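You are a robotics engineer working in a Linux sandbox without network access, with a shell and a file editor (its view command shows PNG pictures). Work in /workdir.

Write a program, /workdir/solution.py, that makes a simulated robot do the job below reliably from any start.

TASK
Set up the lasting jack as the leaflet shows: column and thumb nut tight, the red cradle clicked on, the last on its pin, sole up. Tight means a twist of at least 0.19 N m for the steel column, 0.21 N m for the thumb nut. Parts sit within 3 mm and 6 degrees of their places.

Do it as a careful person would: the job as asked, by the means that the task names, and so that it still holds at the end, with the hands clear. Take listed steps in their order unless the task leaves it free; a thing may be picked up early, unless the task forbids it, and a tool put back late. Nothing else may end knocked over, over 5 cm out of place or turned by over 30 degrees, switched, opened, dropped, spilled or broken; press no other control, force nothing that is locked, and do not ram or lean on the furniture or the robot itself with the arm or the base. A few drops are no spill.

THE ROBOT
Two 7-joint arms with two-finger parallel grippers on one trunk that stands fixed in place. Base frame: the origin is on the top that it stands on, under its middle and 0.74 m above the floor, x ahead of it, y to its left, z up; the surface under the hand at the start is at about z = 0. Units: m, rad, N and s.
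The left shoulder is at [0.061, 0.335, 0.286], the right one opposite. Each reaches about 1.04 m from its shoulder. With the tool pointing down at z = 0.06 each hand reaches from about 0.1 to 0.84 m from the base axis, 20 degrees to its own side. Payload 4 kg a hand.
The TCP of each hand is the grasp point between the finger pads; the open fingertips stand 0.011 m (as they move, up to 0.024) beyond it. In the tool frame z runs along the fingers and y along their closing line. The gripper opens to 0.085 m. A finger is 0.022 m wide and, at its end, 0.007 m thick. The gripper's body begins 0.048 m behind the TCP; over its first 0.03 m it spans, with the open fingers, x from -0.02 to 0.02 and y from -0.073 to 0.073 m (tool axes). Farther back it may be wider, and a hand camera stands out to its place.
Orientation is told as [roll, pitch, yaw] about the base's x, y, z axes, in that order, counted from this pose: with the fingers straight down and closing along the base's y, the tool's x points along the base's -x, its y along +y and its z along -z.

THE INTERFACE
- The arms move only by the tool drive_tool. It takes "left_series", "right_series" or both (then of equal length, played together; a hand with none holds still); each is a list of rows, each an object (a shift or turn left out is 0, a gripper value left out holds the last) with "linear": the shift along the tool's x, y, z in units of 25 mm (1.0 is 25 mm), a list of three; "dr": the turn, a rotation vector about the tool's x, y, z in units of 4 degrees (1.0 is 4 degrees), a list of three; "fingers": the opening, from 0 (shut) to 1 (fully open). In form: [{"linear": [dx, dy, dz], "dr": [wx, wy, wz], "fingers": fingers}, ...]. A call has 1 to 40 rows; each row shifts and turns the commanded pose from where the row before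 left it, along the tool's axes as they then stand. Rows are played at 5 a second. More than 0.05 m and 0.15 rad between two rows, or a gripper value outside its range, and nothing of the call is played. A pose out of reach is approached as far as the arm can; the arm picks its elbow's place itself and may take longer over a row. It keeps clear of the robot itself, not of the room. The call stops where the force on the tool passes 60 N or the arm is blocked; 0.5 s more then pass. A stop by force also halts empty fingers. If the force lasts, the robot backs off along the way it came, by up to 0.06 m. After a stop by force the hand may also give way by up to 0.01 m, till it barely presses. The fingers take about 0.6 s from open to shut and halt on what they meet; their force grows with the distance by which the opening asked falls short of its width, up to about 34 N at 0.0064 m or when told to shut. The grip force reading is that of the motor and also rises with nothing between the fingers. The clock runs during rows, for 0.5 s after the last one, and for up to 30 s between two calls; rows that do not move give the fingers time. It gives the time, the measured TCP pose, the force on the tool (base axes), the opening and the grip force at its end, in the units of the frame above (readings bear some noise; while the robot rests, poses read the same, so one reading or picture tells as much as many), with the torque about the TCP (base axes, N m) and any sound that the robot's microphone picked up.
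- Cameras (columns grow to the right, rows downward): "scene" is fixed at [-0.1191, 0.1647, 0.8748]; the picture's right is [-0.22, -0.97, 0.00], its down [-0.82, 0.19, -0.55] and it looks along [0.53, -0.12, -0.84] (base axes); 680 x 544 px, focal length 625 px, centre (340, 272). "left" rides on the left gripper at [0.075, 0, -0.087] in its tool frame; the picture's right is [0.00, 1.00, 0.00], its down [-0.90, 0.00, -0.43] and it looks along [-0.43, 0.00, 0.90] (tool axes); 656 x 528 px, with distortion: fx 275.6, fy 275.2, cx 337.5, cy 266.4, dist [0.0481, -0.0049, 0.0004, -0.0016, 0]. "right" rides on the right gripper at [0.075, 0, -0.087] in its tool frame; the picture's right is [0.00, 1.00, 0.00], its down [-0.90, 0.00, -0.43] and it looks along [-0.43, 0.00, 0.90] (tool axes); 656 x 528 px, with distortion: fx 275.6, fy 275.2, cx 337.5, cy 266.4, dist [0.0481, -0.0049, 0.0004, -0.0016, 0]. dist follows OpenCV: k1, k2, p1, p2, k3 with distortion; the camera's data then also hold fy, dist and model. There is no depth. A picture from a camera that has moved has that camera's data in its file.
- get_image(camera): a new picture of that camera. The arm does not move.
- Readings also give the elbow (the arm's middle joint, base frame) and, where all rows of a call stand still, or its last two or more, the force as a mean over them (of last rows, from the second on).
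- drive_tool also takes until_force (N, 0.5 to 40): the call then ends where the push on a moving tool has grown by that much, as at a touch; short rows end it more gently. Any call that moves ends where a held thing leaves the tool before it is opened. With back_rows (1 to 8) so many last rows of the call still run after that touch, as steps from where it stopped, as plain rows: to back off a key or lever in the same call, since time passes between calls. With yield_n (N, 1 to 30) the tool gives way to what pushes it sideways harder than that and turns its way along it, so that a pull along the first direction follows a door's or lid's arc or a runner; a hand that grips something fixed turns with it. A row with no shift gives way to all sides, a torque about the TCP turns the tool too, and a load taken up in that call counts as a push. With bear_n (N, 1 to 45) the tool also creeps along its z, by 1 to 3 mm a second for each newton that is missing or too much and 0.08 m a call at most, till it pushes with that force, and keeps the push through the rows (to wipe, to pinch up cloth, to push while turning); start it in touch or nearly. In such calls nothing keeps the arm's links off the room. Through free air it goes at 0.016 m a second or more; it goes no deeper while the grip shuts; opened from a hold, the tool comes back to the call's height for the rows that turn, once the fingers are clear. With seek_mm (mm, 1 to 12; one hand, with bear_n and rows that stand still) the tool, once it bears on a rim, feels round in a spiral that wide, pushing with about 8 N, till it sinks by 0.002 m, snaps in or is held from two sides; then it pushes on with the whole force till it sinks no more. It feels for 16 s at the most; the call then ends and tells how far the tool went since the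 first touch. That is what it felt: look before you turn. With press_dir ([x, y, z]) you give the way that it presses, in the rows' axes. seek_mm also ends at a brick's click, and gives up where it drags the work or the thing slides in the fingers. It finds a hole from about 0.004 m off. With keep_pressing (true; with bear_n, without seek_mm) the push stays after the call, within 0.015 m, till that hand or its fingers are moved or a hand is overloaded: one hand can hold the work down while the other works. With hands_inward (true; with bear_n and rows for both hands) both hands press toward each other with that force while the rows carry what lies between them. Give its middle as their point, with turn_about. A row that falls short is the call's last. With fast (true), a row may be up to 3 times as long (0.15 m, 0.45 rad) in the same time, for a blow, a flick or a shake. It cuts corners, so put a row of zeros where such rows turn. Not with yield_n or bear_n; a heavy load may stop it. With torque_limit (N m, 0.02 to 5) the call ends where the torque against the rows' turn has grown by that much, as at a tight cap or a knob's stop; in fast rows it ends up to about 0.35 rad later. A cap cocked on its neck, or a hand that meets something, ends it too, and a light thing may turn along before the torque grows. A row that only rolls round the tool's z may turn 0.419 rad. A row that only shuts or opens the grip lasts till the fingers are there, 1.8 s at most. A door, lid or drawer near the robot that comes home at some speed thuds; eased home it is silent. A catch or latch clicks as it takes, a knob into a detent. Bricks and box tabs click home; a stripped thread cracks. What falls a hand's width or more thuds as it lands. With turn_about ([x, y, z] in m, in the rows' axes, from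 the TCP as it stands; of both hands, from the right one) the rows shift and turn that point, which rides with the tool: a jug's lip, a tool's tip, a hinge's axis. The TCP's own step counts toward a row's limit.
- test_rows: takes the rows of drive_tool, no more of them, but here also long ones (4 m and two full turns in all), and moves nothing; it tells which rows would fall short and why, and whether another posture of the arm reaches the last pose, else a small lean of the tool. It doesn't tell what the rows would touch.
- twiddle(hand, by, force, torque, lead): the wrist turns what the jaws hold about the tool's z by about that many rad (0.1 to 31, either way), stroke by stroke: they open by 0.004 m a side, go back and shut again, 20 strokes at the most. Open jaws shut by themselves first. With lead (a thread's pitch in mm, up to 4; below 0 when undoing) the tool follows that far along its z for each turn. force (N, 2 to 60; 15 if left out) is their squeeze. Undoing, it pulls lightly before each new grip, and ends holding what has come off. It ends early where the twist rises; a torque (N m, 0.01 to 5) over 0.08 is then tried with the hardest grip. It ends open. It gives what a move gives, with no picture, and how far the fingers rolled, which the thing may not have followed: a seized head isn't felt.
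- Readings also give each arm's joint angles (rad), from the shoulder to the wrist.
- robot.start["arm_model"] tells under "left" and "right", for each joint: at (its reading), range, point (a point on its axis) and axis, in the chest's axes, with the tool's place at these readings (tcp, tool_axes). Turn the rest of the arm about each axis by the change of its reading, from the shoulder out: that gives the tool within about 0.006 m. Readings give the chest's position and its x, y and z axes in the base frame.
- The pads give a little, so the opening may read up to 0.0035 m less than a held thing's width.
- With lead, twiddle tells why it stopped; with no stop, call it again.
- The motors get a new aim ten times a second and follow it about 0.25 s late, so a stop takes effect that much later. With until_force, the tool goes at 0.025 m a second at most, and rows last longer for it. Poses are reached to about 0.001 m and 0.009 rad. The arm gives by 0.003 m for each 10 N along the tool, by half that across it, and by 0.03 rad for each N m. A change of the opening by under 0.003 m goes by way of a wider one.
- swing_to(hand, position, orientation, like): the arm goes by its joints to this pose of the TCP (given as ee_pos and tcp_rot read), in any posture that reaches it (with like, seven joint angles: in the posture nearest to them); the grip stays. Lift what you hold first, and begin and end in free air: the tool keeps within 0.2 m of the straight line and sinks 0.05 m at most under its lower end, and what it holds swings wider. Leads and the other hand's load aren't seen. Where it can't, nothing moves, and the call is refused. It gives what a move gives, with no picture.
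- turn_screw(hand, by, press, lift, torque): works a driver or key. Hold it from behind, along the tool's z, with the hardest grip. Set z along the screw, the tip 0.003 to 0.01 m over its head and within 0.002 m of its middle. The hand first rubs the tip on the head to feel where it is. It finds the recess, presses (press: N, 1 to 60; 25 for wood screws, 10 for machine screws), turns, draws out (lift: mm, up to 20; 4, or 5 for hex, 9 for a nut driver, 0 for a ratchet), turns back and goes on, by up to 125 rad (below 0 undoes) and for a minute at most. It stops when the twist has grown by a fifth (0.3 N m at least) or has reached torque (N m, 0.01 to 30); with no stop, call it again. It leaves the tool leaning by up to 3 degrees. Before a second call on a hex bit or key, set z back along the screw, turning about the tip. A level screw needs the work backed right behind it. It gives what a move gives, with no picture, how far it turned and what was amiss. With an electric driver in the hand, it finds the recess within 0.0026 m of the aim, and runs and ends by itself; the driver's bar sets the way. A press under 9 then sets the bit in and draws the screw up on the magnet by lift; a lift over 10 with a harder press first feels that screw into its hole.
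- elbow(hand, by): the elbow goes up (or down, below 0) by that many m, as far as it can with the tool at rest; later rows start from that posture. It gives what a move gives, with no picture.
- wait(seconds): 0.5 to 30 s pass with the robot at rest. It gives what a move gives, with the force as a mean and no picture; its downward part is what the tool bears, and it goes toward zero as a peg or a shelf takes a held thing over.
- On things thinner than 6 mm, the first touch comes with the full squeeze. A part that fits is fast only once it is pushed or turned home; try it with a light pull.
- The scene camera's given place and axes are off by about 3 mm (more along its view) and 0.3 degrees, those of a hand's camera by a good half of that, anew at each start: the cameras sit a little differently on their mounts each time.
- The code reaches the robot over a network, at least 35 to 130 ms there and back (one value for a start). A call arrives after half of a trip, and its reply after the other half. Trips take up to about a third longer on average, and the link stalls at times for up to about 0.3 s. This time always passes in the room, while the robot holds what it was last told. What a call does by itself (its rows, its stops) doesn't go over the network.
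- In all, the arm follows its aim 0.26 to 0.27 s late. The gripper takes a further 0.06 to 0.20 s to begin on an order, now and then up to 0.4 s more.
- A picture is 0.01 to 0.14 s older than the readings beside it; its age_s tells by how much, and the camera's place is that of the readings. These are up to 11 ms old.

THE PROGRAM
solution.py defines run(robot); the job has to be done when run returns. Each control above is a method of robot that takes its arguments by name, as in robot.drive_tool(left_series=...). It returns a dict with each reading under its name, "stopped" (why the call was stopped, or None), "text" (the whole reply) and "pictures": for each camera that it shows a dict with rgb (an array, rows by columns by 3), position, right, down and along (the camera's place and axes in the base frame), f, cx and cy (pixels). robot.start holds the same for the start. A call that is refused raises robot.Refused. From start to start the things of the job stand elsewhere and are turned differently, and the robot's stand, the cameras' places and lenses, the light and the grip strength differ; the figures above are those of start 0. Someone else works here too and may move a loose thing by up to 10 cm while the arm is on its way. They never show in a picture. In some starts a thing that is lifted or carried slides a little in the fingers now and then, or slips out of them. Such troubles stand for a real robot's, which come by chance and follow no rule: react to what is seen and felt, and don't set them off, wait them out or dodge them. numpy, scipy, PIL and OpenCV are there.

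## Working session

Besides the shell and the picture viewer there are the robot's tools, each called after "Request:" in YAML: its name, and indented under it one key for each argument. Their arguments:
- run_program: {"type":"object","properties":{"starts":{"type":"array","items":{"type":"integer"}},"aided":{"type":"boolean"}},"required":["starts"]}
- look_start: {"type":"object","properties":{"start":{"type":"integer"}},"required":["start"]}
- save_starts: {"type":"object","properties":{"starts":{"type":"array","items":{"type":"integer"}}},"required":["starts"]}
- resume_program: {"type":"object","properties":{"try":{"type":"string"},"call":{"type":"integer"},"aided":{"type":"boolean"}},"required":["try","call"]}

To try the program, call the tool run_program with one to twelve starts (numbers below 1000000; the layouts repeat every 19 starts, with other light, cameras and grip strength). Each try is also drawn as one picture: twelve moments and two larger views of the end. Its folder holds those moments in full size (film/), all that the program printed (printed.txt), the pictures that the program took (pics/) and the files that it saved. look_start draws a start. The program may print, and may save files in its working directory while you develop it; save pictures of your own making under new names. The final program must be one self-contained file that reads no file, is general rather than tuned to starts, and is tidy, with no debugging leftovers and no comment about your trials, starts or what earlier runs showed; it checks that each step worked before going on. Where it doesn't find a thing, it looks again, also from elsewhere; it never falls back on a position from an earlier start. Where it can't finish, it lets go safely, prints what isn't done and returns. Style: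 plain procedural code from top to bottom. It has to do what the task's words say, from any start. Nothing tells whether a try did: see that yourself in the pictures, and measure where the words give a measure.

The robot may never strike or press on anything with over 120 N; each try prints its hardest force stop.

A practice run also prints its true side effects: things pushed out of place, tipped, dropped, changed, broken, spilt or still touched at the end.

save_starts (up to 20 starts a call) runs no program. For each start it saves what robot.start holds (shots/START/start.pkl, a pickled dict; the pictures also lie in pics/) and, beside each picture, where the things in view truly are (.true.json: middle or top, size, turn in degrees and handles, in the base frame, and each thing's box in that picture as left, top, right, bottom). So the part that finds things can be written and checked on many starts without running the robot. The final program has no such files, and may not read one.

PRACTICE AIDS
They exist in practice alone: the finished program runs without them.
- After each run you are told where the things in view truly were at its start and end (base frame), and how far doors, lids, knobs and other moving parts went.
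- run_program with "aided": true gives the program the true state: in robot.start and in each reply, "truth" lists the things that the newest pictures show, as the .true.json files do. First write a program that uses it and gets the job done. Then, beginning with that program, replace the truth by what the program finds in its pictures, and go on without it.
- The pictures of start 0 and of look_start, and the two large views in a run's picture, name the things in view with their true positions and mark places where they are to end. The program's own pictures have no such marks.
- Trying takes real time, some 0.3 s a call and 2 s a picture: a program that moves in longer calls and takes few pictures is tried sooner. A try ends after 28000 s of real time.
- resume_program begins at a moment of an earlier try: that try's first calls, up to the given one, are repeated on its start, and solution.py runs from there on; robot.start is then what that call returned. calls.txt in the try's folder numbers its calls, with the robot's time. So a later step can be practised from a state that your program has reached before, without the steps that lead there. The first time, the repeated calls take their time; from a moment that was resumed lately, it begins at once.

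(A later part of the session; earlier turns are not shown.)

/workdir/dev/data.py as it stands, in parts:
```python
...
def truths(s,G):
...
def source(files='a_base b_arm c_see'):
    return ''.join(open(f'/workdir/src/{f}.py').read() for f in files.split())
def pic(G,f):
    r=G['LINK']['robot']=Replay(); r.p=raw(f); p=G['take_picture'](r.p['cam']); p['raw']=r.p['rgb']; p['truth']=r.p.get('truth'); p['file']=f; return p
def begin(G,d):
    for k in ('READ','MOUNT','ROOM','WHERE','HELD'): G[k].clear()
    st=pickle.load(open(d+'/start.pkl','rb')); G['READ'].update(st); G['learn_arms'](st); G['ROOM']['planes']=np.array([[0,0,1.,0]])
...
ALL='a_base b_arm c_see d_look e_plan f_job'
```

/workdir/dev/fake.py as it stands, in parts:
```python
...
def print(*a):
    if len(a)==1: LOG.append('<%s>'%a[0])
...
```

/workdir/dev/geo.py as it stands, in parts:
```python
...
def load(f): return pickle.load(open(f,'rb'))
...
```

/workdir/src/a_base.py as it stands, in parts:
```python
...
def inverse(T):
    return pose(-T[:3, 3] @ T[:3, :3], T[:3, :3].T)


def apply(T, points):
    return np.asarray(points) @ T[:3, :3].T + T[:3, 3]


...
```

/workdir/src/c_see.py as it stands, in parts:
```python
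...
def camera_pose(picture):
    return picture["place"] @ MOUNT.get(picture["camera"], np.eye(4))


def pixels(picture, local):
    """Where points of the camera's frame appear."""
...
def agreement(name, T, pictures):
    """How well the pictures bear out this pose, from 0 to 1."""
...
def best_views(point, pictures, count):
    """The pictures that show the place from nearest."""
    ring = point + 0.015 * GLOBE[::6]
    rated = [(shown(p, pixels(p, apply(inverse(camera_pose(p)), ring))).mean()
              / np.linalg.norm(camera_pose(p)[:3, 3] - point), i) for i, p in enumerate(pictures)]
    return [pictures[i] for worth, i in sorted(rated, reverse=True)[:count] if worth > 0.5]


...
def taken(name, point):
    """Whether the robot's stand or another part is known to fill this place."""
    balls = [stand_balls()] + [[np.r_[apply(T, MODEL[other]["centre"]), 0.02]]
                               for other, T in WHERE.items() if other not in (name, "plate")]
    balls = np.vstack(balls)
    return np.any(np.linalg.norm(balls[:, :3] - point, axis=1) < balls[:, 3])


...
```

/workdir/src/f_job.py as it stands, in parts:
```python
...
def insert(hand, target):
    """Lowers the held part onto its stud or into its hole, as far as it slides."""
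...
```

```bash
cd /workdir; cat > dev/lg.sh <<'E'
#!/bin/bash
# lg.sh RUN_start from-pattern count
f=$(ls -d /workdir/runs/$1)/log.txt
grep -v "get_i\|TEXT \['taken\|drive [lr]2 \|TEXT \[\"stopped in\|^      PIC" $f | sed -e 's/{.stopped in row.*} STOP/STOP/; s/{.stopped (.*} STOP/STOP/; s/stopped in row/row/; s/(right hand)//; s/(left hand)//; s/the force on the tool changed by as much.*/FORCE/; s/, /,/g' | grep -m1 -A${3:-40} -- "$2" | cut -c1-${4:-190}
E
chmod +x dev/lg.sh; dev/lg.sh 014_start6 "=== column" 32;  dev/lg.sh 014_start6 "=== spacer" 16; grep -n "TROUBLE" runs/014_start6/log.txt | cut -c1-150
```

```text
> fit =========== column
< plan_straight column right w33 tilt 0 q [ 1.03   0.841 -0.001  1.044  0.     1.257  2.111] cpu 1.3
> pick_up right column [374.2 195.9 -0.0] tilt 0.0 yaw -0.0
   #56 140.9 swing r p[374.3 195.8 158.9] r[0.0 0.1 -0.2] F[0.6,0.5,-1.0] T[0.04,-0.02,0.01] w85.1 g0   
   #59 143.7 drive r3 p[374.5 195.7 159.9] r[0.1 0.0 -0.2] F[0.5,-0.3,-0.5] T[-0.02,0.0,-0.03] w46.8 g0   
   #60 145.5 drive r6 p[374.6 195.9 105.2] r[0.0 0.1 0.3] F[-1.1,-0.1,0.3] T[-0.02,0.03,-0.02] w46.8 g0   
   #61 148.1 drive r5 p[373.8 197.3 69.9] r[0.0 0.1 -0.3] F[-1.0,-0.4,-0.1] T[-0.05,-0.04,-0.02] w46.8 g0 {'until_force': 7}  
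   #62 149.6 drive r4 p[375.0 195.9 70.2] r[-0.4 -0.2 0.2] F[-0.4,0.8,0.0] T[-0.01,0.01,0.01] w46.8 g0   
   #63 151.0 drive r4 p[374.4 196.4 70.0] r[0.0 0.1 0.2] F[0.8,-0.1,0.6] T[0.0,0.02,-0.01] w46.8 g0   
   #64 152.4 drive r3 p[374.3 196.2 69.7] r[0.3 -0.3 0.2] F[0.5,0.2,-0.9] T[0.03,-0.03,0.01] w32.9 g37   
< close_on column w 32.9 [374.5 196.2 -0.0] tilt 0.0 yaw -0.0 | err [-0.5 0.2 -0.5] true tilt 0 yaw 147.0 cpu 0.0
   #65 154.1 drive r5 p[374.7 196.1 109.9] r[0.3 -0.3 0.2] F[0.8,0.6,0.3] T[-0.03,0.02,0.01] w0.0 g29   
!! pick_up TROUBLE the column slipped out of the fingers
!! fit TROUBLE the column slipped out of the fingers
> fit =========== column
> search column
   #66 155.2 swing r p[374.7 196.1 109.7] r[0.3 -0.3 0.2] F[0.4,-0.6,-0.5] T[-0.03,0.03,0.0] w0.0 g30  STOP stopped : the held thing left the tool; the commanded pose is now the measured one
      TEXT ['stopped : the held thing left the tool; the commanded pose is now the measured one']
!! travel TROUBLE the right arm was stopped on its way: stopped : the held thing left the tool; the commanded pose is now the measured one
!! search TROUBLE the right arm was stopped on its way: stopped : the held thing left the tool; the commanded pose is now the measured one
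!! fit TROUBLE the right arm was stopped on its way: stopped : the held thing left the tool; the commanded pose is now the measured one
> fit =========== column
> search column
   #67 159.4 swing r p[573.2 -38.3 442.1] r[26.8 14.1 -86.5] F[0.2,-0.7,1.0] T[-0.01,-0.01,-0.01] w0.0 g29   
   #68 163.2 swing r p[466.9 -328.4 701.3] r[-0.1 59.6 179.9] F[-0.3,-0.5,-0.2] T[0.02,0.0,0.0] w0.0 g30   
   #69 165.9 swing l p[358.6 196.5 227.3] r[0.1 -0.1 180.0] F[-0.3,-1.2,0.1] T[0.0,0.01,-0.03] w85.5 g0   
< find column [378.0 128.7 15.9] tilt 89.5 yaw -177.2 0.72 | err [0.3 0.1 0.2] true tilt 89 yaw -179.0 cpu 2.5
   #72 171.9 swing l p[361.7 82.3 209.3] r[-22.8 -12.6 152.7] F[0.7,-0.2,0.3] T[0.01,-0.01,-0.01] w85.5 g0   
< find column [377.6 128.6 15.9] tilt 89.5 yaw -177.5 0.70 | err [0.1 0.1 0.2] true tilt 89 yaw -179.0 cpu 5.9
< search column[377.6 128.6 15.9] tilt 89.5 yaw -177.5 | err [0.1 0.1 0.2] true tilt 89 yaw -179.0 cpu 9.4
< plan_straight column None cpu 0.0
< plan_moving column None cpu 0.2
< plan_passing column None cpu 0.1
> fit =========== spacer
< plan_straight spacer left w26 tilt 0 q [ 1.477  0.703 -0.001  1.484  0.     0.954 -2.263] cpu 0.9
> pick_up left spacer [108.2 -196.4 0.0] tilt 0.0 yaw -0.0
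   #127 290.6 swing l p[107.4 -196.7 115.7] r[-0.1 0.3 -134.9] F[0.6,0.5,0.2] T[-0.03,0.01,-0.02] w85.4 g0   
< pick_up spacer False missing ['spacer'] cpu 0.4
> search spacer
   #130 296.6 swing l p[467.7 -42.6 423.3] r[27.4 12.1 -154.3] F[-1.0,0.7,0.3] T[-0.01,0.01,0.02] w85.4 g0   
   #131 300.6 swing l p[467.5 328.9 701.4] r[0.3 59.6 -179.7] F[-0.7,-0.5,-0.4] T[0.02,0.02,0.01] w85.4 g0   
   #132 302.4 drive r3 p[467.0 -328.2 701.3] r[0.0 59.6 -180.0] F[0.2,0.3,0.7] T[0.03,0.02,0.02] w85.4 g0   
   #133 306.4 swing r p[336.0 -131.5 433.6] r[-26.5 15.3 148.7] F[-0.6,0.2,0.2] T[0.06,0.03,-0.01] w85.4 g0   
   #134 310.1 swing r p[99.7 -182.3 226.9] r[-0.2 -0.2 120.1] F[-0.5,-0.4,0.3] T[0.03,-0.03,0.02] w85.4 g0   
< find spacer [113.7 -192.5 12.9] tilt 90.0 yaw 144.9 0.40 | err [2.3 -0.8 7.9] true tilt 0 yaw -74.0 cpu 1.9
   #137 316.0 swing r p[126.3 -149.1 237.5] r[11.3 -7.5 150.1] F[0.9,-0.8,-0.2] T[0.01,-0.01,-0.01] w85.4 g0   
   #138 318.2 swing r p[164.8 -124.5 211.6] r[19.1 -17.9 176.8] F[0.1,0.2,0.0] T[0.0,-0.02,-0.02] w85.4 g0   
< find spacer [114.9 -190.6 12.9] tilt 90.0 yaw 139.5 0.41 | err [3.9 0.8 7.9] true tilt 0 yaw -74.0 cpu 2.4
< search spacer[114.9 -190.6 12.9] tilt 90.0 yaw 139.5 | err [3.9 0.8 7.9] true tilt 0 yaw -74.0 cpu 6.0
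< plan_straight spacer None cpu 0.0
113:!! pick_up TROUBLE the column slipped out of the fingers
114:!! fit TROUBLE the column slipped out of the fingers
119:!! travel TROUBLE the right arm was stopped on its way: stopped (right hand): the held thing left the tool; the commanded pose is now the measured
120:!! search TROUBLE the right arm was stopped on its way: stopped (right hand): the held thing left the tool; the commanded pose is now the measured
121:!! fit TROUBLE the right arm was stopped on its way: stopped (right hand): the held thing left the tool; the commanded pose is now the measured on
142:!! fit TROUBLE no hand can take the column as it lies
312:!! pick_up TROUBLE the spacer slipped out of the fingers
313:!! fit TROUBLE the spacer slipped out of the fingers
368:!! close_on TROUBLE the fingers closed to 0 mm, which is not the spacer
369:!! pick_up TROUBLE the fingers closed to 0 mm, which is not the spacer
370:!! fit TROUBLE the fingers closed to 0 mm, which is not the spacer
434:!! travel TROUBLE the spacer slipped out of the fingers
435:!! pass_over TROUBLE the spacer slipped out of the fingers
436:!! fit TROUBLE the spacer slipped out of the fingers
659:!! travel TROUBLE swing_to was refused: it found no way there; nothing moved
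660:!! pass_over TROUBLE swing_to was refused: it found no way there; nothing moved
661:!! fit TROUBLE swing_to was refused: it found no way there; nothing moved
```

```bash
cd /workdir; dev/lg.sh 014_start12 "> insert" 60 170
```

```text
> insert right [289.7 175.4 16.0] tilt 0.0 yaw 0.0
> check_grasp right column
< check_grasp part moved in tool axes [-0.9 -0.0 0.8] [0.1 -0.4 0.0] | err [0.8 0.3 -0.7] true tilt 0 yaw 84.0 -> [290.5 175.3 66.8] tilt 0.6 yaw -0.1 None cpu 0.1
   #72 166.8 drive r5 p[287.0 175.4 103.0] r[0.0 -0.5 -0.1] F[0.4,0.1,-4.8] T[0.01,0.01,0.0] w32.9 g32   
   #73 168.3 drive r4 p[288.1 174.8 101.1] r[0.0 -0.5 0.4] F[-0.6,0.7,-4.2] T[0.0,-0.01,0.01] w32.9 g32   
   #74 169.7 drive r4 p[288.4 176.2 101.8] r[-0.4 -0.1 -0.1] F[0.3,-0.3,-5.2] T[0.02,-0.01,0.02] w32.9 g32   
   #75 171.2 drive r4 p[287.4 175.7 102.2] r[-0.3 -0.1 -0.1] F[0.4,0.3,-4.1] T[0.02,0.02,-0.04] w32.9 g32   
   #76 172.6 drive r4 p[287.8 175.2 101.2] r[-0.1 -0.4 0.4] F[-0.3,0.1,-5.2] T[0.01,0.01,0.0] w32.9 g32   
   #77 174.3 drive r7 p[288.8 175.1 92.5] r[-0.1 -0.3 -0.1] F[1.5,-0.3,-2.6] T[0.02,-0.02,0.01] w32.9 g32 {'until_force': 4} STOP row 6 : FORCE
< insert above 6.7 cpu 0.1
> screw_down 2.09
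   #78 175.4 drive r1 p[288.8 175.2 92.7] r[-0.1 -0.3 -0.1] F[-0.2,-1.0,0.2] T[0.02,0.01,0.02] w47.0 g0   
   #79 179.4 drive r12 p[290.3 175.2 91.4] r[-0.2 0.2 -120.6] F[2.1,1.0,0.0] T[0.02,-0.03,-0.01] w32.8 g32 {'torque_limit': 0.15}  
   #80 180.5 drive r1 p[289.5 175.4 91.5] r[0.3 0.0 -120.1] F[0.2,0.4,-0.2] T[0.01,0.03,0.01] w47.3 g0   
   #81 185.3 drive r17 p[290.3 175.1 91.9] r[-0.3 0.3 -120.5] F[-0.1,-3.0,-0.2] T[0.1,0.04,0.04] w32.6 g32 {'torque_limit': 0.15}  
   #82 186.3 drive r1 p[289.8 175.6 91.4] r[-0.2 0.3 -120.0] F[-0.2,-0.2,-1.0] T[0.01,0.02,0.03] w47.2 g0   
   #83 191.0 drive r17 p[289.7 174.5 91.2] r[-0.2 0.1 -120.3] F[0.7,-1.5,-0.7] T[0.14,0.11,-0.06] w32.3 g31 {'torque_limit': 0.15}  
   #84 192.1 drive r1 p[289.5 174.7 91.3] r[0.3 -0.1 -120.3] F[0.4,-0.3,0.1] T[-0.01,0.03,0.0] w46.9 g0   
   #85 196.8 drive r17 p[290.1 174.7 90.0] r[-0.2 -0.2 -120.0] F[-0.8,-5.7,1.1] T[0.05,0.01,-0.01] w32.5 g32 {'torque_limit': 0.15}  
   #86 198.2 drive r1 p[290.1 174.8 90.0] r[-0.3 -0.2 -120.0] F[0.0,-0.3,-0.4] T[-0.01,0.01,-0.02] w46.8 g0   
   #87 203.0 drive r17 p[290.0 174.7 90.2] r[0.0 0.0 -120.3] F[-1.5,-6.5,2.6] T[0.07,0.21,-0.03] w32.0 g32 {'torque_limit': 0.15}  
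   #88 204.6 drive r1 p[290.0 174.8 90.2] r[-0.1 0.0 -120.2] F[-0.7,0.0,0.1] T[-0.02,0.0,-0.03] w46.8 g0   
   #89 209.5 drive r17 p[289.8 174.5 88.5] r[0.0 0.0 -120.1] F[0.5,-4.9,0.8] T[0.03,0.04,0.05] w32.0 g32 {'torque_limit': 0.15}  
   #90 211.0 drive r1 p[289.8 174.4 88.4] r[0.0 0.0 -120.1] F[0.9,0.6,-0.1] T[-0.01,-0.01,0.03] w47.1 g0   
   #91 215.7 drive r17 p[290.0 174.8 88.7] r[0.0 -0.2 -120.3] F[0.1,-5.9,0.6] T[0.09,0.21,0.05] w32.3 g31 {'torque_limit': 0.15}  
   #92 217.4 drive r1 p[290.0 174.7 88.6] r[0.0 -0.1 -120.2] F[-0.8,0.3,-0.1] T[-0.04,0.01,-0.02] w47.3 g0   
   #93 222.2 drive r17 p[290.4 175.3 87.3] r[0.0 0.0 -120.2] F[0.2,-6.3,0.9] T[0.12,0.26,0.01] w31.9 g32 {'torque_limit': 0.15}  
   #94 223.6 drive r1 p[290.4 175.2 87.2] r[0.0 0.1 -120.2] F[0.5,-0.4,-0.3] T[-0.02,0.01,0.01] w47.6 g0   
   #95 228.4 drive r17 p[291.0 176.7 87.3] r[-0.1 0.1 -120.0] F[1.8,-5.6,0.9] T[0.12,0.26,0.05] w31.9 g32 {'torque_limit': 0.15}  
   #96 230.2 drive r1 p[291.1 176.6 87.3] r[-0.1 0.1 -120.0] F[0.1,0.8,-0.8] T[0.0,0.02,-0.01] w47.6 g0   
   #97 234.8 drive r17 p[291.4 177.4 86.3] r[0.0 0.5 -120.5] F[7.9,0.1,0.0] T[0.28,0.11,0.05] w31.7 g32 {'torque_limit': 0.15}  
   #98 236.2 drive r1 p[291.5 177.4 86.4] r[0.0 0.5 -120.7] F[0.6,-0.1,-0.5] T[-0.01,-0.02,0.03] w47.6 g0   
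   #99 241.1 drive r17 p[292.2 179.2 87.4] r[0.4 0.8 -119.6] F[11.7,8.2,0.1] T[0.26,0.14,0.05] w31.8 g32 {'torque_limit': 0.15}  
   #100 242.5 drive r1 p[292.3 179.4 87.5] r[0.4 0.7 -119.8] F[-0.1,-0.2,-0.8] T[-0.01,0.04,0.02] w47.2 g0   
   #101 247.2 drive r17 p[290.7 176.5 86.1] r[0.0 0.3 -119.4] F[13.2,12.3,-0.2] T[0.2,-0.17,0.12] w33.1 g32 {'torque_limit': 0.15}  
   #102 248.8 drive r1 p[290.8 176.5 86.0] r[0.0 0.3 -119.4] F[0.0,0.5,0.3] T[0.02,-0.02,0.01] w47.4 g0   
   #103 253.3 drive r17 p[305.1 197.7 89.2] r[1.3 3.8 -120.1] F[16.3,31.7,-4.0] T[0.0,0.05,-0.02] w0.1 g22 {'torque_limit': 0.15}  
   #104 254.8 drive r1 p[281.1 170.7 83.1] r[0.1 -1.3 -120.5] F[0.3,-0.1,-0.7] T[-0.02,-0.01,0.0] w47.8 g0   
   #105 259.9 drive r17 p[290.2 175.4 85.0] r[-0.3 -0.1 -119.6] F[-0.2,0.5,2.1] T[0.02,0.07,0.3] w32.8 g32 {'torque_limit': 0.15}  
   #106 261.0 drive r1 p[290.1 175.1 84.5] r[-0.3 -0.1 -120.1] F[-0.2,-0.6,-0.2] T[-0.03,-0.01,0.02] w47.0 g0   
   #107 265.8 drive r17 p[290.3 175.4 84.1] r[0.0 0.2 -119.6] F[2.1,-2.6,-0.4] T[0.01,0.05,0.39] w32.4 g32 {'torque_limit': 0.15}  
   #108 266.8 drive r1 p[289.1 175.9 84.5] r[-0.2 -0.2 -120.2] F[0.3,-0.1,-0.3] T[0.02,0.01,-0.02] w47.2 g0   
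   #109 271.4 drive r17 p[289.4 174.4 83.9] r[0.1 0.2 -119.5] F[-1.6,-1.4,1.0] T[0.02,0.13,0.28] w32.2 g32 {'torque_limit': 0.15}  
   #110 272.4 drive r1 p[290.7 174.8 83.7] r[0.1 0.2 -120.0] F[-1.4,-0.1,-0.9] T[-0.02,0.0,0.0] w47.3 g0   
   #111 277.8 drive r17 p[290.8 176.1 84.5] r[0.2 0.1 -119.9] F[3.4,-0.9,0.6] T[-0.05,0.08,0.19] w32.8 g31 {'torque_limit': 0.15}  
   #112 278.8 drive r1 p[289.2 175.6 83.9] r[0.2 0.1 -119.9] F[-0.1,-0.2,1.1] T[0.02,0.0,0.02] w47.6 g0   
   #113 283.3 drive r17 p[290.8 175.8 84.3] r[-0.2 0.0 -119.8] F[2.4,-2.3,-0.4] T[-0.03,0.0,0.38] w32.9 g32 {'torque_limit': 0.15}  
   #114 284.5 drive r1 p[289.9 176.2 84.3] r[-0.2 0.0 -120.3] F[0.0,0.4,1.0] T[-0.02,0.02,0.01] w47.4 g0   
   #115 289.2 drive r17 p[290.0 175.1 83.9] r[0.1 0.2 -119.3] F[1.7,0.9,0.8] T[0.13,0.08,0.3] w32.6 g32 {'torque_limit': 0.15}  
   #116 290.3 drive r1 p[289.3 174.5 83.1] r[-0.1 -0.3 -119.8] F[-0.5,0.4,0.2] T[0.0,0.01,-0.04] w47.4 g0   
   #117 294.9 drive r17 p[290.8 176.5 84.4] r[0.4 0.2 -119.9] F[3.1,-0.1,0.2] T[0.03,0.02,0.24] w32.7 g31 {'torque_limit': 0.15}  
   #118 295.9 drive r1 p[290.0 176.0 84.2] r[0.3 0.2 -120.4] F[0.5,-1.1,0.3] T[0.0,0.01,0.01] w47.1 g0   
   #119 300.6 drive r17 p[290.0 174.8 83.6] r[-0.2 0.1 -119.5] F[0.6,-0.4,1.6] T[-0.02,-0.04,0.31] w32.6 g32 {'torque_limit': 0.15}  
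   #120 301.7 drive r1 p[290.2 174.6 82.5] r[-0.2 0.1 -120.0] F[-0.3,-0.3,-0.1] T[0.0,0.0,0.0] w47.2 g0   
   #121 307.9 drive r25 p[289.0 176.1 86.0] r[-0.1 0.1 -40.0] F[-0.8,1.4,0.1] T[0.04,0.01,0.21] w32.5 g31 {'torque_limit': 0.29000000000000004}  
   #122 308.7 drive r1 p[289.1 176.1 86.0] r[-0.1 0.1 -40.0] F[-0.6,2.5,0.3] T[0.11,0.01,0.17] w32.5 g32   
   #123 309.5 drive r1 p[289.1 176.1 86.0] r[-0.1 0.1 -40.0] F[-0.8,2.8,-0.2] T[0.07,0.01,0.15] w32.5 g32   
   #124 310.4 drive r1 p[289.1 176.1 86.0] r[-0.1 0.1 -40.0] F[-1.5,1.9,0.3] T[0.12,-0.02,0.21] w32.5 g31   
   #125 311.2 drive r1 p[289.1 176.1 86.0] r[-0.1 0.1 -40.0] F[-1.0,2.3,-0.3] T[0.06,-0.02,0.17] w32.5 g32   
< twist 0.175 cpu 0.0
   #126 312.2 drive r1 p[289.1 176.0 85.9] r[-0.1 0.1 -40.0] F[0.1,-0.3,0.2] T[-0.03,0.02,0.0] w47.0 g0   
```

```bash
cd /workdir; for s in 3 4; do echo start $s; grep -A400 "=== nut" runs/014_start$s/log.txt | grep "torque_limit\|twist\|insert\|screw\|check_grasp part\|seek\|until" | sed -e 's/{.stopped in row.*} STOP/STOP/; s/, /,/g; s/{.torque_limit.:/L/; s/drive r//' | cut -c1-135 | awk 'NR<14 || NR%3==0 || /twist|STOP/' | head -40; done; grep -A200 "> screw_down" runs/014_start4/log.txt | grep -m22 "torque_limit\|twist" | sed -e 's/{.stopped in row.*} STOP/STOP/; s/, /,/g; s/{.torque_limit.:/L/; s/drive r//' | cut -c1-200 | tail -12
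```

```text
start 3
   #280 594.6 5 p[372.8 -62.0 28.4] r[0.0 0.2 -165.0] F[0.1,-0.6,0.1] T[-0.01,-0.04,0.01] w46.4 g0 {'until_force': 7}  
> insert right [290.0 -88.0 35.0] tilt 0.0 yaw -60.0
< check_grasp part moved in tool axes [-2.1 -0.0 2.6] [-0.0 -2.5 -0.0] | err [-1.6 1.7 -2.9] true tilt 1 yaw 96.0 -> [288.7 -86.5 82.1]
   #291 613.3 7 p[292.3 -90.1 70.2] r[0.1 -2.2 135.1] F[-0.6,0.1,-0.3] T[-0.06,0.06,0.01] w30.9 g25 {'until_force': 4} STOP stopped in 
< insert above 4.7 cpu 0.1
> screw_down 1.57
   #293 615.4 11 p[291.6 -89.4 70.3] r[0.1 -1.6 135.1] F[-0.3,0.1,0.6] T[0.02,0.01,-0.01] w46.4 g0 L 0.15} STOP stopped in row 3 (right
   #295 621.2 20 p[290.1 -88.0 69.8] r[-0.1 0.0 95.2] F[-0.4,-0.2,0.0] T[-0.03,-0.05,-0.04] w31.1 g24 L 0.31}  
< twist -0.008 cpu 0.0
   #301 630.5 21 p[290.1 -87.9 70.2] r[0.0 0.1 94.9] F[-0.1,1.3,0.5] T[0.08,0.04,-0.01] w31.9 g25 L 0.31}  
< twist -0.010 cpu 0.0
   #307 640.0 21 p[290.1 -88.1 70.8] r[0.1 0.2 95.3] F[-0.2,-0.5,-0.5] T[-0.01,-0.01,0.05] w31.4 g25 L 0.31}  
< twist -0.003 cpu 0.0
< twist -0.005 cpu 0.0
  File "solution.py",line 1602,in screw_down
start 4
   #213 455.8 5 p[155.4 46.4 27.7] r[0.0 0.0 -15.1] F[0.5,0.0,0.5] T[0.02,-0.03,0.01] w46.3 g0 {'until_force': 7}  
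> insert right [240.1 -37.9 35.0] tilt 0.0 yaw -30.0
< check_grasp part moved in tool axes [-1.3 0.1 1.6] [0.1 -3.1 0.0] | err [0.7 -0.4 -1.5] true tilt 1 yaw -117.0 -> [240.4 -38.1 83.5] 
   #227 476.2 7 p[238.2 -36.1 70.2] r[0.0 -3.2 -45.0] F[0.1,1.5,-3.1] T[0.05,-0.01,0.0] w31.0 g30 {'until_force': 4} STOP stopped in ro
< insert above 5.8 cpu 0.1
> screw_down 1.57
   #229 480.8 11 p[239.7 -38.2 70.1] r[-0.1 -0.3 -135.3] F[-1.7,-3.1,-0.9] T[0.2,0.14,-0.01] w30.9 g31 L 0.15}  
   #231 486.2 14 p[240.0 -38.1 69.9] r[0.1 0.1 -135.1] F[2.1,1.9,0.7] T[0.01,0.07,0.06] w30.9 g30 L 0.15}  
   #233 491.5 14 p[239.9 -38.1 69.1] r[0.0 -0.2 -135.5] F[-1.7,-2.4,0.0] T[-0.01,0.0,0.02] w30.7 g31 L 0.15}  
   #235 497.0 14 p[240.4 -37.8 68.8] r[0.1 0.1 -135.3] F[3.0,0.8,0.8] T[-0.02,-0.01,0.02] w30.9 g30 L 0.15}  
   #237 502.5 14 p[240.1 -38.2 68.7] r[-0.2 -0.1 -135.1] F[-0.3,0.2,-0.1] T[-0.04,-0.02,-0.02] w31.0 g31 L 0.15}  
   #239 507.8 14 p[240.1 -38.0 68.1] r[0.1 0.0 -135.1] F[-0.2,0.1,-0.4] T[0.1,0.03,0.02] w30.8 g31 L 0.15}  
   #241 513.3 14 p[240.1 -37.9 67.0] r[0.1 0.0 -134.9] F[0.0,-0.3,-0.4] T[-0.01,0.0,0.04] w30.9 g31 L 0.15}  
   #245 523.8 14 p[239.4 -38.7 67.0] r[-0.1 0.0 -135.3] F[-3.8,0.5,2.4] T[-0.01,-0.03,0.01] w30.6 g31 L 0.15}  
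   #251 540.8 14 p[239.8 -38.4 66.5] r[-0.1 -0.4 -135.4] F[-2.3,-2.4,0.2] T[0.0,0.02,-0.01] w30.9 g31 L 0.15}  
   #257 556.7 14 p[240.0 -38.3 65.1] r[-0.1 0.1 -135.0] F[-0.2,-0.3,-0.4] T[-0.03,-0.02,-0.03] w30.7 g31 L 0.15}  
   #263 572.5 14 p[240.3 -37.8 65.0] r[0.1 0.1 -135.2] F[0.5,-0.4,-0.4] T[0.02,-0.03,-0.05] w30.8 g31 L 0.15}  
   #269 588.2 14 p[240.0 -38.2 63.7] r[-0.1 0.2 -134.9] F[-0.5,-0.7,-0.4] T[0.04,-0.04,0.02] w31.0 g31 L 0.15}  
   #275 603.7 14 p[240.7 -37.3 63.0] r[-0.1 0.0 -135.3] F[2.0,1.3,0.6] T[-0.04,0.02,0.07] w30.9 g30 L 0.15}  
   #281 619.3 14 p[240.8 -37.3 61.0] r[-0.1 -0.2 -134.7] F[0.8,0.2,0.9] T[-0.12,-0.18,0.34] w30.8 g31 L 0.15}  
   #287 634.9 14 p[239.5 -38.7 62.3] r[-0.1 0.1 -134.9] F[-2.2,0.8,1.1] T[-0.16,-0.17,0.14] w30.9 g31 L 0.15}  
   #293 651.1 14 p[240.0 -38.1 61.2] r[0.2 0.3 -135.1] F[0.8,-0.5,-1.8] T[0.06,0.0,-0.3] w30.8 g31 L 0.15}  
   #299 669.2 14 p[240.0 -38.0 62.0] r[0.0 -0.3 -135.2] F[0.6,-0.7,0.2] T[0.13,0.29,0.0] w31.0 g31 L 0.15}  
< twist 0.155 cpu 0.0
< twist 0.225 cpu 0.0
   #315 702.0 21 p[239.9 -38.4 60.9] r[0.0 -0.1 -84.3] F[1.5,-1.4,0.7] T[-0.06,-0.07,0.43] w31.6 g31 L 0.31}  
< twist 0.212 cpu 0.0
< twist 0.040 cpu 0.0
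  File "solution.py",line 1602,in screw_down
   #96 229.4 17 p[239.6 124.1 85.5] r[-0.1 -0.2 -120.3] F[-8.2,-15.2,4.0] T[-0.17,0.32,0.01] w32.0 g31 L 0.15}  
   #98 235.6 17 p[238.0 121.1 88.1] r[-0.1 -0.9 -119.8] F[-15.1,-24.3,12.8] T[-0.36,0.39,-0.01] w31.5 g31 L 0.15}  
   #100 241.9 17 p[242.7 129.7 83.0] r[0.3 0.9 -119.9] F[-10.1,-15.0,3.6] T[-0.2,0.29,0.03] w31.6 g30 L 0.15}  
   #102 248.7 17 p[239.9 124.8 86.3] r[0.1 -0.1 -119.9] F[-8.9,-15.7,5.7] T[-0.35,0.13,0.04] w31.6 g30 L 0.15}  
   #104 255.0 17 p[241.9 128.4 85.6] r[0.1 0.5 -119.5] F[-7.4,-8.0,5.2] T[-0.22,0.09,0.35] w31.8 g31 L 0.15}  
   #106 261.6 17 p[242.5 129.2 83.9] r[-0.2 1.1 -121.0] F[-2.8,-4.3,-0.2] T[-0.05,0.01,0.33] w31.9 g31 L 0.15}  
   #108 268.0 17 p[240.7 126.2 85.2] r[0.1 -0.1 -120.4] F[0.1,-3.1,-0.1] T[0.01,0.04,0.42] w31.9 g30 L 0.15}  
   #110 273.9 17 p[239.8 124.4 84.8] r[0.0 0.2 -119.8] F[-1.2,0.4,1.1] T[-0.04,0.02,0.47] w31.8 g30 L 0.15}  
   #112 279.6 17 p[240.1 124.8 85.8] r[-0.1 0.1 -119.6] F[1.0,-1.1,2.3] T[-0.01,-0.02,0.51] w32.0 g31 L 0.15}  
   #114 285.2 17 p[239.9 124.8 85.6] r[0.1 -0.4 -119.8] F[-0.1,-2.8,0.6] T[-0.04,0.01,0.5] w31.8 g31 L 0.15}  
   #116 291.1 17 p[239.6 124.1 84.6] r[0.1 0.3 -119.6] F[-1.3,-3.9,0.4] T[-0.01,0.05,0.45] w31.9 g30 L 0.15}  
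   #118 298.4 25 p[240.1 124.8 84.3] r[-0.1 0.4 -39.6] F[-1.8,-2.5,-0.2] T[-0.04,0.03,0.3] w33.0 g31 L 0.29000000000000004}  
```

```bash
cd /workdir; grep -h "< check_grasp\|> check_grasp\|< calib\|< seated\|< insert\|holder" runs/014_start*/log.txt | sed 's/part moved in tool axes//; s/cpu.*//; s/< check_grasp/   /' | awk '/^> check/{printf "%s %s",$3,$4; next} {print}' | cut -c1-175
```

```text
< calibrate [289.7 100.4 0.0] tilt 0.0 yaw -90.0 agr 0.52 left[-1.5 2.2 1.3][-0.1 0.1 -0.0] right[1.9 0.7 -6.4][0.1 0.1 0.1] scene[1.8 -0.8 -0.2][0.0 0.1 -0.1] 
< find holder [619.3 752.3 0.0] tilt 0.0 yaw 44.4 0.40 | err [239.3 422.3 0.0] true tilt 0 yaw -85.0 
right column     [-0.9 -0.0 0.8] [0.1 -0.4 0.0] | err [0.8 0.3 -0.7] true tilt 0 yaw 84.0 -> [290.5 175.3 66.8] tilt 0.6 yaw -0.1 None 
< insert above 6.7 
< calibrate [289.9 0.0 -0.0] tilt 0.0 yaw -90.0 agr 0.53 left[-1.3 1.5 -4.3][-0.1 0.0 0.0] right[-1.4 0.4 -2.6][-0.1 0.1 0.0] scene[0.5 0.3 -1.4][0.0 0.1 0.0] 
< find holder [382.4 192.6 -0.0] tilt 0.0 yaw 92.6 0.28 | err [2.4 -37.4 0.0] true tilt 0 yaw -85.0 
right column     [-1.7 -0.0 1.8] [-0.1 1.3 -0.3] | err [0.3 0.5 -2.4] true tilt 0 yaw 53.0 -> [379.3 200.6 38.2] tilt 1.3 yaw -150.2 None 
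left column     [-1.0 0.2 1.3] [0.1 1.3 0.2] | err [1.0 0.7 -2.2] true tilt 1 yaw -156.0 -> [420.7 79.9 38.3] tilt 1.4 yaw 179.7 None 
right column     [-0.9 -0.1 1.0] [-0.1 -0.5 0.0] | err [-0.9 -0.6 -0.5] true tilt 0 yaw -141.0 -> [289.0 74.6 67.0] tilt 0.3 yaw -165.0 None 
< insert above 6.6 
< seated column (np.float64(-0.0011756530479905443), np.float64(0.6594171711790741)) | err [-0.1 0.0 -0.5] true tilt 0 yaw -141.0 
left pin     [0.1 0.1 -0.5] [-0.1 0.6 0.0] | err [-0.8 -0.2 0.2] true tilt 0 yaw 19.0 -> [289.9 75.1 131.2] tilt 0.9 yaw -44.9 None 
< insert above 0.7 
< seated pin (np.float64(-0.00038160277963167344), np.float64(0.6562799690026588)) | err [-0.1 0.0 -0.0] true tilt 0 yaw 18.0 
left slide     [-3.6 0.4 0.6] [0.0 3.7 -0.6] | err [0.2 -2.4 -2.6] true tilt 0 yaw -91.0 -> [289.1 -50.8 83.0] tilt 3.7 yaw -90.6 None 
< insert above 1.0 
< seated slide (np.float64(0.006346688947998641), np.float64(0.510084147388879)) | err [-0.0 0.5 -0.5] true tilt 0 yaw -90.0 
right spacer     [-0.2 -0.0 0.2] [0.0 0.3 -0.0] | err [-0.4 -0.4 0.3] true tilt 0 yaw -60.0 -> [289.6 -88.5 84.8] tilt 0.3 yaw 45.2 None 
< insert above 0.1 
< seated spacer (np.float64(0.0003458776769399881), np.float64(0.6221991733794487)) | err [0.0 0.0 -0.5] true tilt 0 yaw -60.0 
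right nut     [-2.1 -0.0 2.6] [-0.0 -2.5 -0.0] | err [-1.6 1.7 -2.9] true tilt 1 yaw 96.0 -> [288.7 -86.5 82.1] tilt 2.4 yaw -59.9 None 
< insert above 4.7 
< calibrate [240.1 50.1 -0.0] tilt 0.0 yaw -90.0 agr 0.52 left[0.8 -1.5 -0.1][-0.2 0.0 0.0] right[-0.2 -1.3 -0.3][-0.3 0.1 -0.1] scene[0.2 -0.8 0.9][-0.0 -0.0 -0.1] 
< find holder [276.0 371.2 -0.0] tilt 0.0 yaw 17.0 0.20 | err [-54.0 91.2 0.0] true tilt 0 yaw -85.0 
right column     [-0.5 0.1 0.7] [0.1 -0.0 -0.0] | err [0.7 0.5 -1.2] true tilt 0 yaw 77.0 -> [240.7 125.6 67.3] tilt 0.1 yaw -0.1 None 
< insert above 6.5 
< seated column (np.float64(7.613041810815291e-05), np.float64(0.5905002862106831)) | err [0.2 0.1 -0.5] true tilt 0 yaw 77.0 
right pin     [-0.6 0.1 0.5] [-0.1 -0.3 0.0] | err [-0.0 -0.5 -0.4] true tilt 0 yaw 104.0 -> [239.9 124.6 130.6] tilt 0.2 yaw -14.8 None 
< insert above -0.4 
< seated pin (np.float64(-0.0007084161422879071), np.float64(0.5518043648558935)) | err [0.2 0.1 -0.0] true tilt 0 yaw 104.0 
right slide     [0.0 0.2 0.5] [0.2 -0.4 -0.0] | err [-0.0 0.1 -0.8] true tilt 0 yaw -90.0 -> [239.7 -6.1 84.7] tilt 0.3 yaw -89.9 None 
< insert above -0.5 
< seated slide (np.float64(-0.0011192119452150644), np.float64(0.5130187098492185)) | err [0.1 0.6 -0.5] true tilt 0 yaw -90.0 
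right spacer     [-0.7 0.1 0.4] [0.0 1.3 -0.0] | err [-0.4 0.9 -0.6] true tilt 0 yaw 12.0 -> [239.5 -37.0 84.9] tilt 1.2 yaw 75.0 None 
< insert above -0.7 
< seated spacer (np.float64(-0.00040325370469004515), np.float64(0.517362043312863)) | err [0.1 0.1 -0.5] true tilt 0 yaw 12.0 
right nut     [-1.3 0.1 1.6] [0.1 -3.1 0.0] | err [0.7 -0.4 -1.5] true tilt 1 yaw -117.0 -> [240.4 -38.1 83.5] tilt 3.4 yaw -30.0 None 
< insert above 5.8 
< calibrate [289.9 99.9 -0.0] tilt 0.0 yaw -89.9 agr 0.52 left[-0.5 -0.7 -3.4][-0.0 -0.1 0.0] right[1.4 -0.2 -1.6][-0.1 0.3 0.0] scene[2.6 1.1 -1.4][-0.1 0.3 0.0] 
< find holder [346.7 -7.1 0.0] tilt 0.0 yaw 3.4 0.21 | err [-33.3 -337.1 0.0] true tilt 0 yaw -85.0 
left pin     [-0.1 0.2 -0.2] [-0.0 0.7 -0.0] | err [-0.3 -0.0 0.0] true tilt 0 yaw 37.0 -> [289.5 175.1 131.0] tilt 0.7 yaw 14.8 None 
< insert above -2.1 
< seated pin (np.float64(0.0008796196767271031), np.float64(0.21618677848411577)) | err [-0.2 0.9 43.0] true tilt 0 yaw 43.0 
left slide     [-0.3 0.3 1.8] [0.2 -0.5 -0.2] | err [-0.2 -0.8 -2.5] true tilt 0 yaw -90.0 -> [290.1 43.7 83.0] tilt 0.6 yaw -90.3 None 
< insert above -1.5 
< seated slide (np.float64(-0.0008286152181420335), np.float64(0.41818411615216405)) | err [-0.0 0.4 -0.5] true tilt 0 yaw -91.0 
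left spacer     [4.2 0.1 -9.1] [-0.0 5.6 -0.0] | err [1.9 -3.9 9.3] true tilt 0 yaw -98.0 -> [116.1 -185.3 198.8] tilt 174.4 yaw 0.0 None 
left nut     [-2.2 0.1 3.0] [0.1 -2.0 -0.0] | err [-1.7 1.4 -2.8] true tilt 1 yaw 104.0 -> [288.5 13.2 82.2] tilt 1.8 yaw -44.7 None 
< insert above 6.8 
< seated nut (np.float64(-0.0008445493608555815), np.float64(0.6534833023425609)) | err [-0.0 -0.1 -0.0] true tilt 0 yaw 91.0 
left cradle     [-1.4 0.2 0.8] [-0.0 0.2 -0.1] | err [0.4 0.3 -0.7] true tilt 0 yaw 90.0 -> [291.4 78.3 168.3] tilt 0.1 yaw 90.2 None 
< insert above -1.0 
< seated cradle (np.float64(-0.001072559746447363), np.float64(0.8615694991092129)) | err [-0.1 -0.6 0.5] true tilt 0 yaw 90.0 
left last     [0.5 0.0 -0.8] [-1.7 1.2 -1.0] | err [-0.0 -0.6 0.0] true tilt 0 yaw -144.0 -> [390.6 506.1 40.0] tilt 2.0 yaw -54.4 None 
left last     [3.9 -0.0 1.7] [-0.7 -2.3 -0.6] | err [-0.6 -0.9 -0.4] true tilt 3 yaw -90.0 -> [393.8 -120.2 38.5] tilt 2.6 yaw -0.3 None 
left last     [0.9 0.3 -1.0] [-1.3 1.8 0.1] | err [0.8 -0.1 0.4] true tilt 0 yaw -89.0 -> [388.7 -122.2 40.3] tilt 2.2 yaw 0.5 None 
left last     [-1.7 0.2 0.8] [-0.5 -1.9 -0.2] | err [-0.7 0.0 -1.6] true tilt 91 yaw 179.0 -> [379.0 -23.1 227.9] tilt 91.1 yaw 169.6 None 
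right last     [0.4 0.2 -0.9] [0.9 0.6 -0.2] | err [-0.2 -0.6 -0.7] true tilt 92 yaw 179.0 -> [378.9 -23.7 228.2] tilt 91.7 yaw 162.0 None 
right last     [0.3 0.4 -1.0] [-1.3 -0.6 -0.2] | err [0.6 -0.1 1.6] true tilt 179 yaw 0.0 -> [290.6 133.3 230.6] tilt 178.5 yaw -90.0 None 
< insert above -1.9 
< seated last (np.float64(0.02100253951346001), np.float64(0.0)) | err [-172.8 -100.7 108.9] true tilt 104 yaw 55.0 
```

```bash
cd /workdir; cat >> dev/data.py <<'E'
def restore(G,f):
    """replays a logged picture with the program's state at that time"""
    import os,copy
    begin(G,os.path.dirname(f)); st=pickle.load(open(f,'rb'))['state']
    for k,v in st.items():
        G[k].clear(); (G[k].update if isinstance(G[k],dict) else G[k].extend)(copy.deepcopy(v))
    return pic(G,f)
def montage(ims,cols,out='/tmp/a.png'):
    h=max(i.shape[0] for i in ims); w=max(i.shape[1] for i in ims); rows=-(-len(ims)//cols); M=np.zeros((rows*h,cols*w,3),np.uint8)
    for k,i in enumerate(ims): M[k//cols*h:k//cols*h+i.shape[0],k%cols*w:k%cols*w+i.shape[1]]=i
    cv2.imwrite(out,M[:,:,::-1])
E
cat > /tmp/h1.py <<'E'
import sys; sys.path.insert(0,'/workdir/dev')
from data import *
exec(source(ALL)); G=globals(); ims=[]
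for s in (3,4,6,12):
    fs=sorted(glob.glob(f'/workdir/runs/014_start{s}/v*.pkl')); restore(G,fs[15]); st={k:dict(G[k]) for k in('MOUNT','ROOM','WHERE')}
    P=[pic(G,f) for f in fs[:15]]; T=truths(s,G)['holder']
    for p in best_views(T[:3,3],P,15)[:12:2]:
        u=pixels(p,apply(inverse(camera_pose(p)),T[:3,3])).astype(int); im=cv2.copyMakeBorder(p['raw'],70,70,70,70,0)[u[1]:u[1]+140,u[0]:u[0]+140]
        ims.append(cv2.resize(im,(240,240),interpolation=cv2.INTER_CUBIC))
    while len(ims)%6: ims.append(np.zeros((240,240,3),np.uint8))
    print(s,[round(agreement('holder',T,[p]),2) for p in best_views(T[:3,3],P,15)], taken('holder',T[:3,3]))
montage(ims,6)
E
python /tmp/h1.py
```

```text
3 [np.float64(0.71), np.float64(0.73), np.float64(0.64), np.float64(0.87), np.float64(0.85), np.float64(0.83), np.float64(0.88), np.float64(0.95), np.float64(0.9), np.float64(0.83), np.float64(0.86), np.float64(0.76), np.float64(0.85)] False
4 [np.float64(0.79), np.float64(0.72), np.float64(0.72), np.float64(0.72), np.float64(0.71), np.float64(0.88), np.float64(0.99), np.float64(0.77), np.float64(0.86), np.float64(0.89), np.float64(0.86), np.float64(0.72), np.float64(0.78)] False
6 [np.float64(0.79), np.float64(0.66), np.float64(0.6), np.float64(0.83), np.float64(0.82), np.float64(0.81), np.float64(0.99), np.float64(0.84), np.float64(0.74), np.float64(0.76), np.float64(0.88), np.float64(0.75), np.float64(0.87)] False
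12 [np.float64(0.79), np.float64(0.7), np.float64(0.74), np.float64(0.75), np.float64(0.81), np.float64(0.84), np.float64(0.96), np.float64(0.85), np.float64(0.77), np.float64(0.9), np.float64(0.78), np.float64(0.72), np.float64(0.96)] False
```

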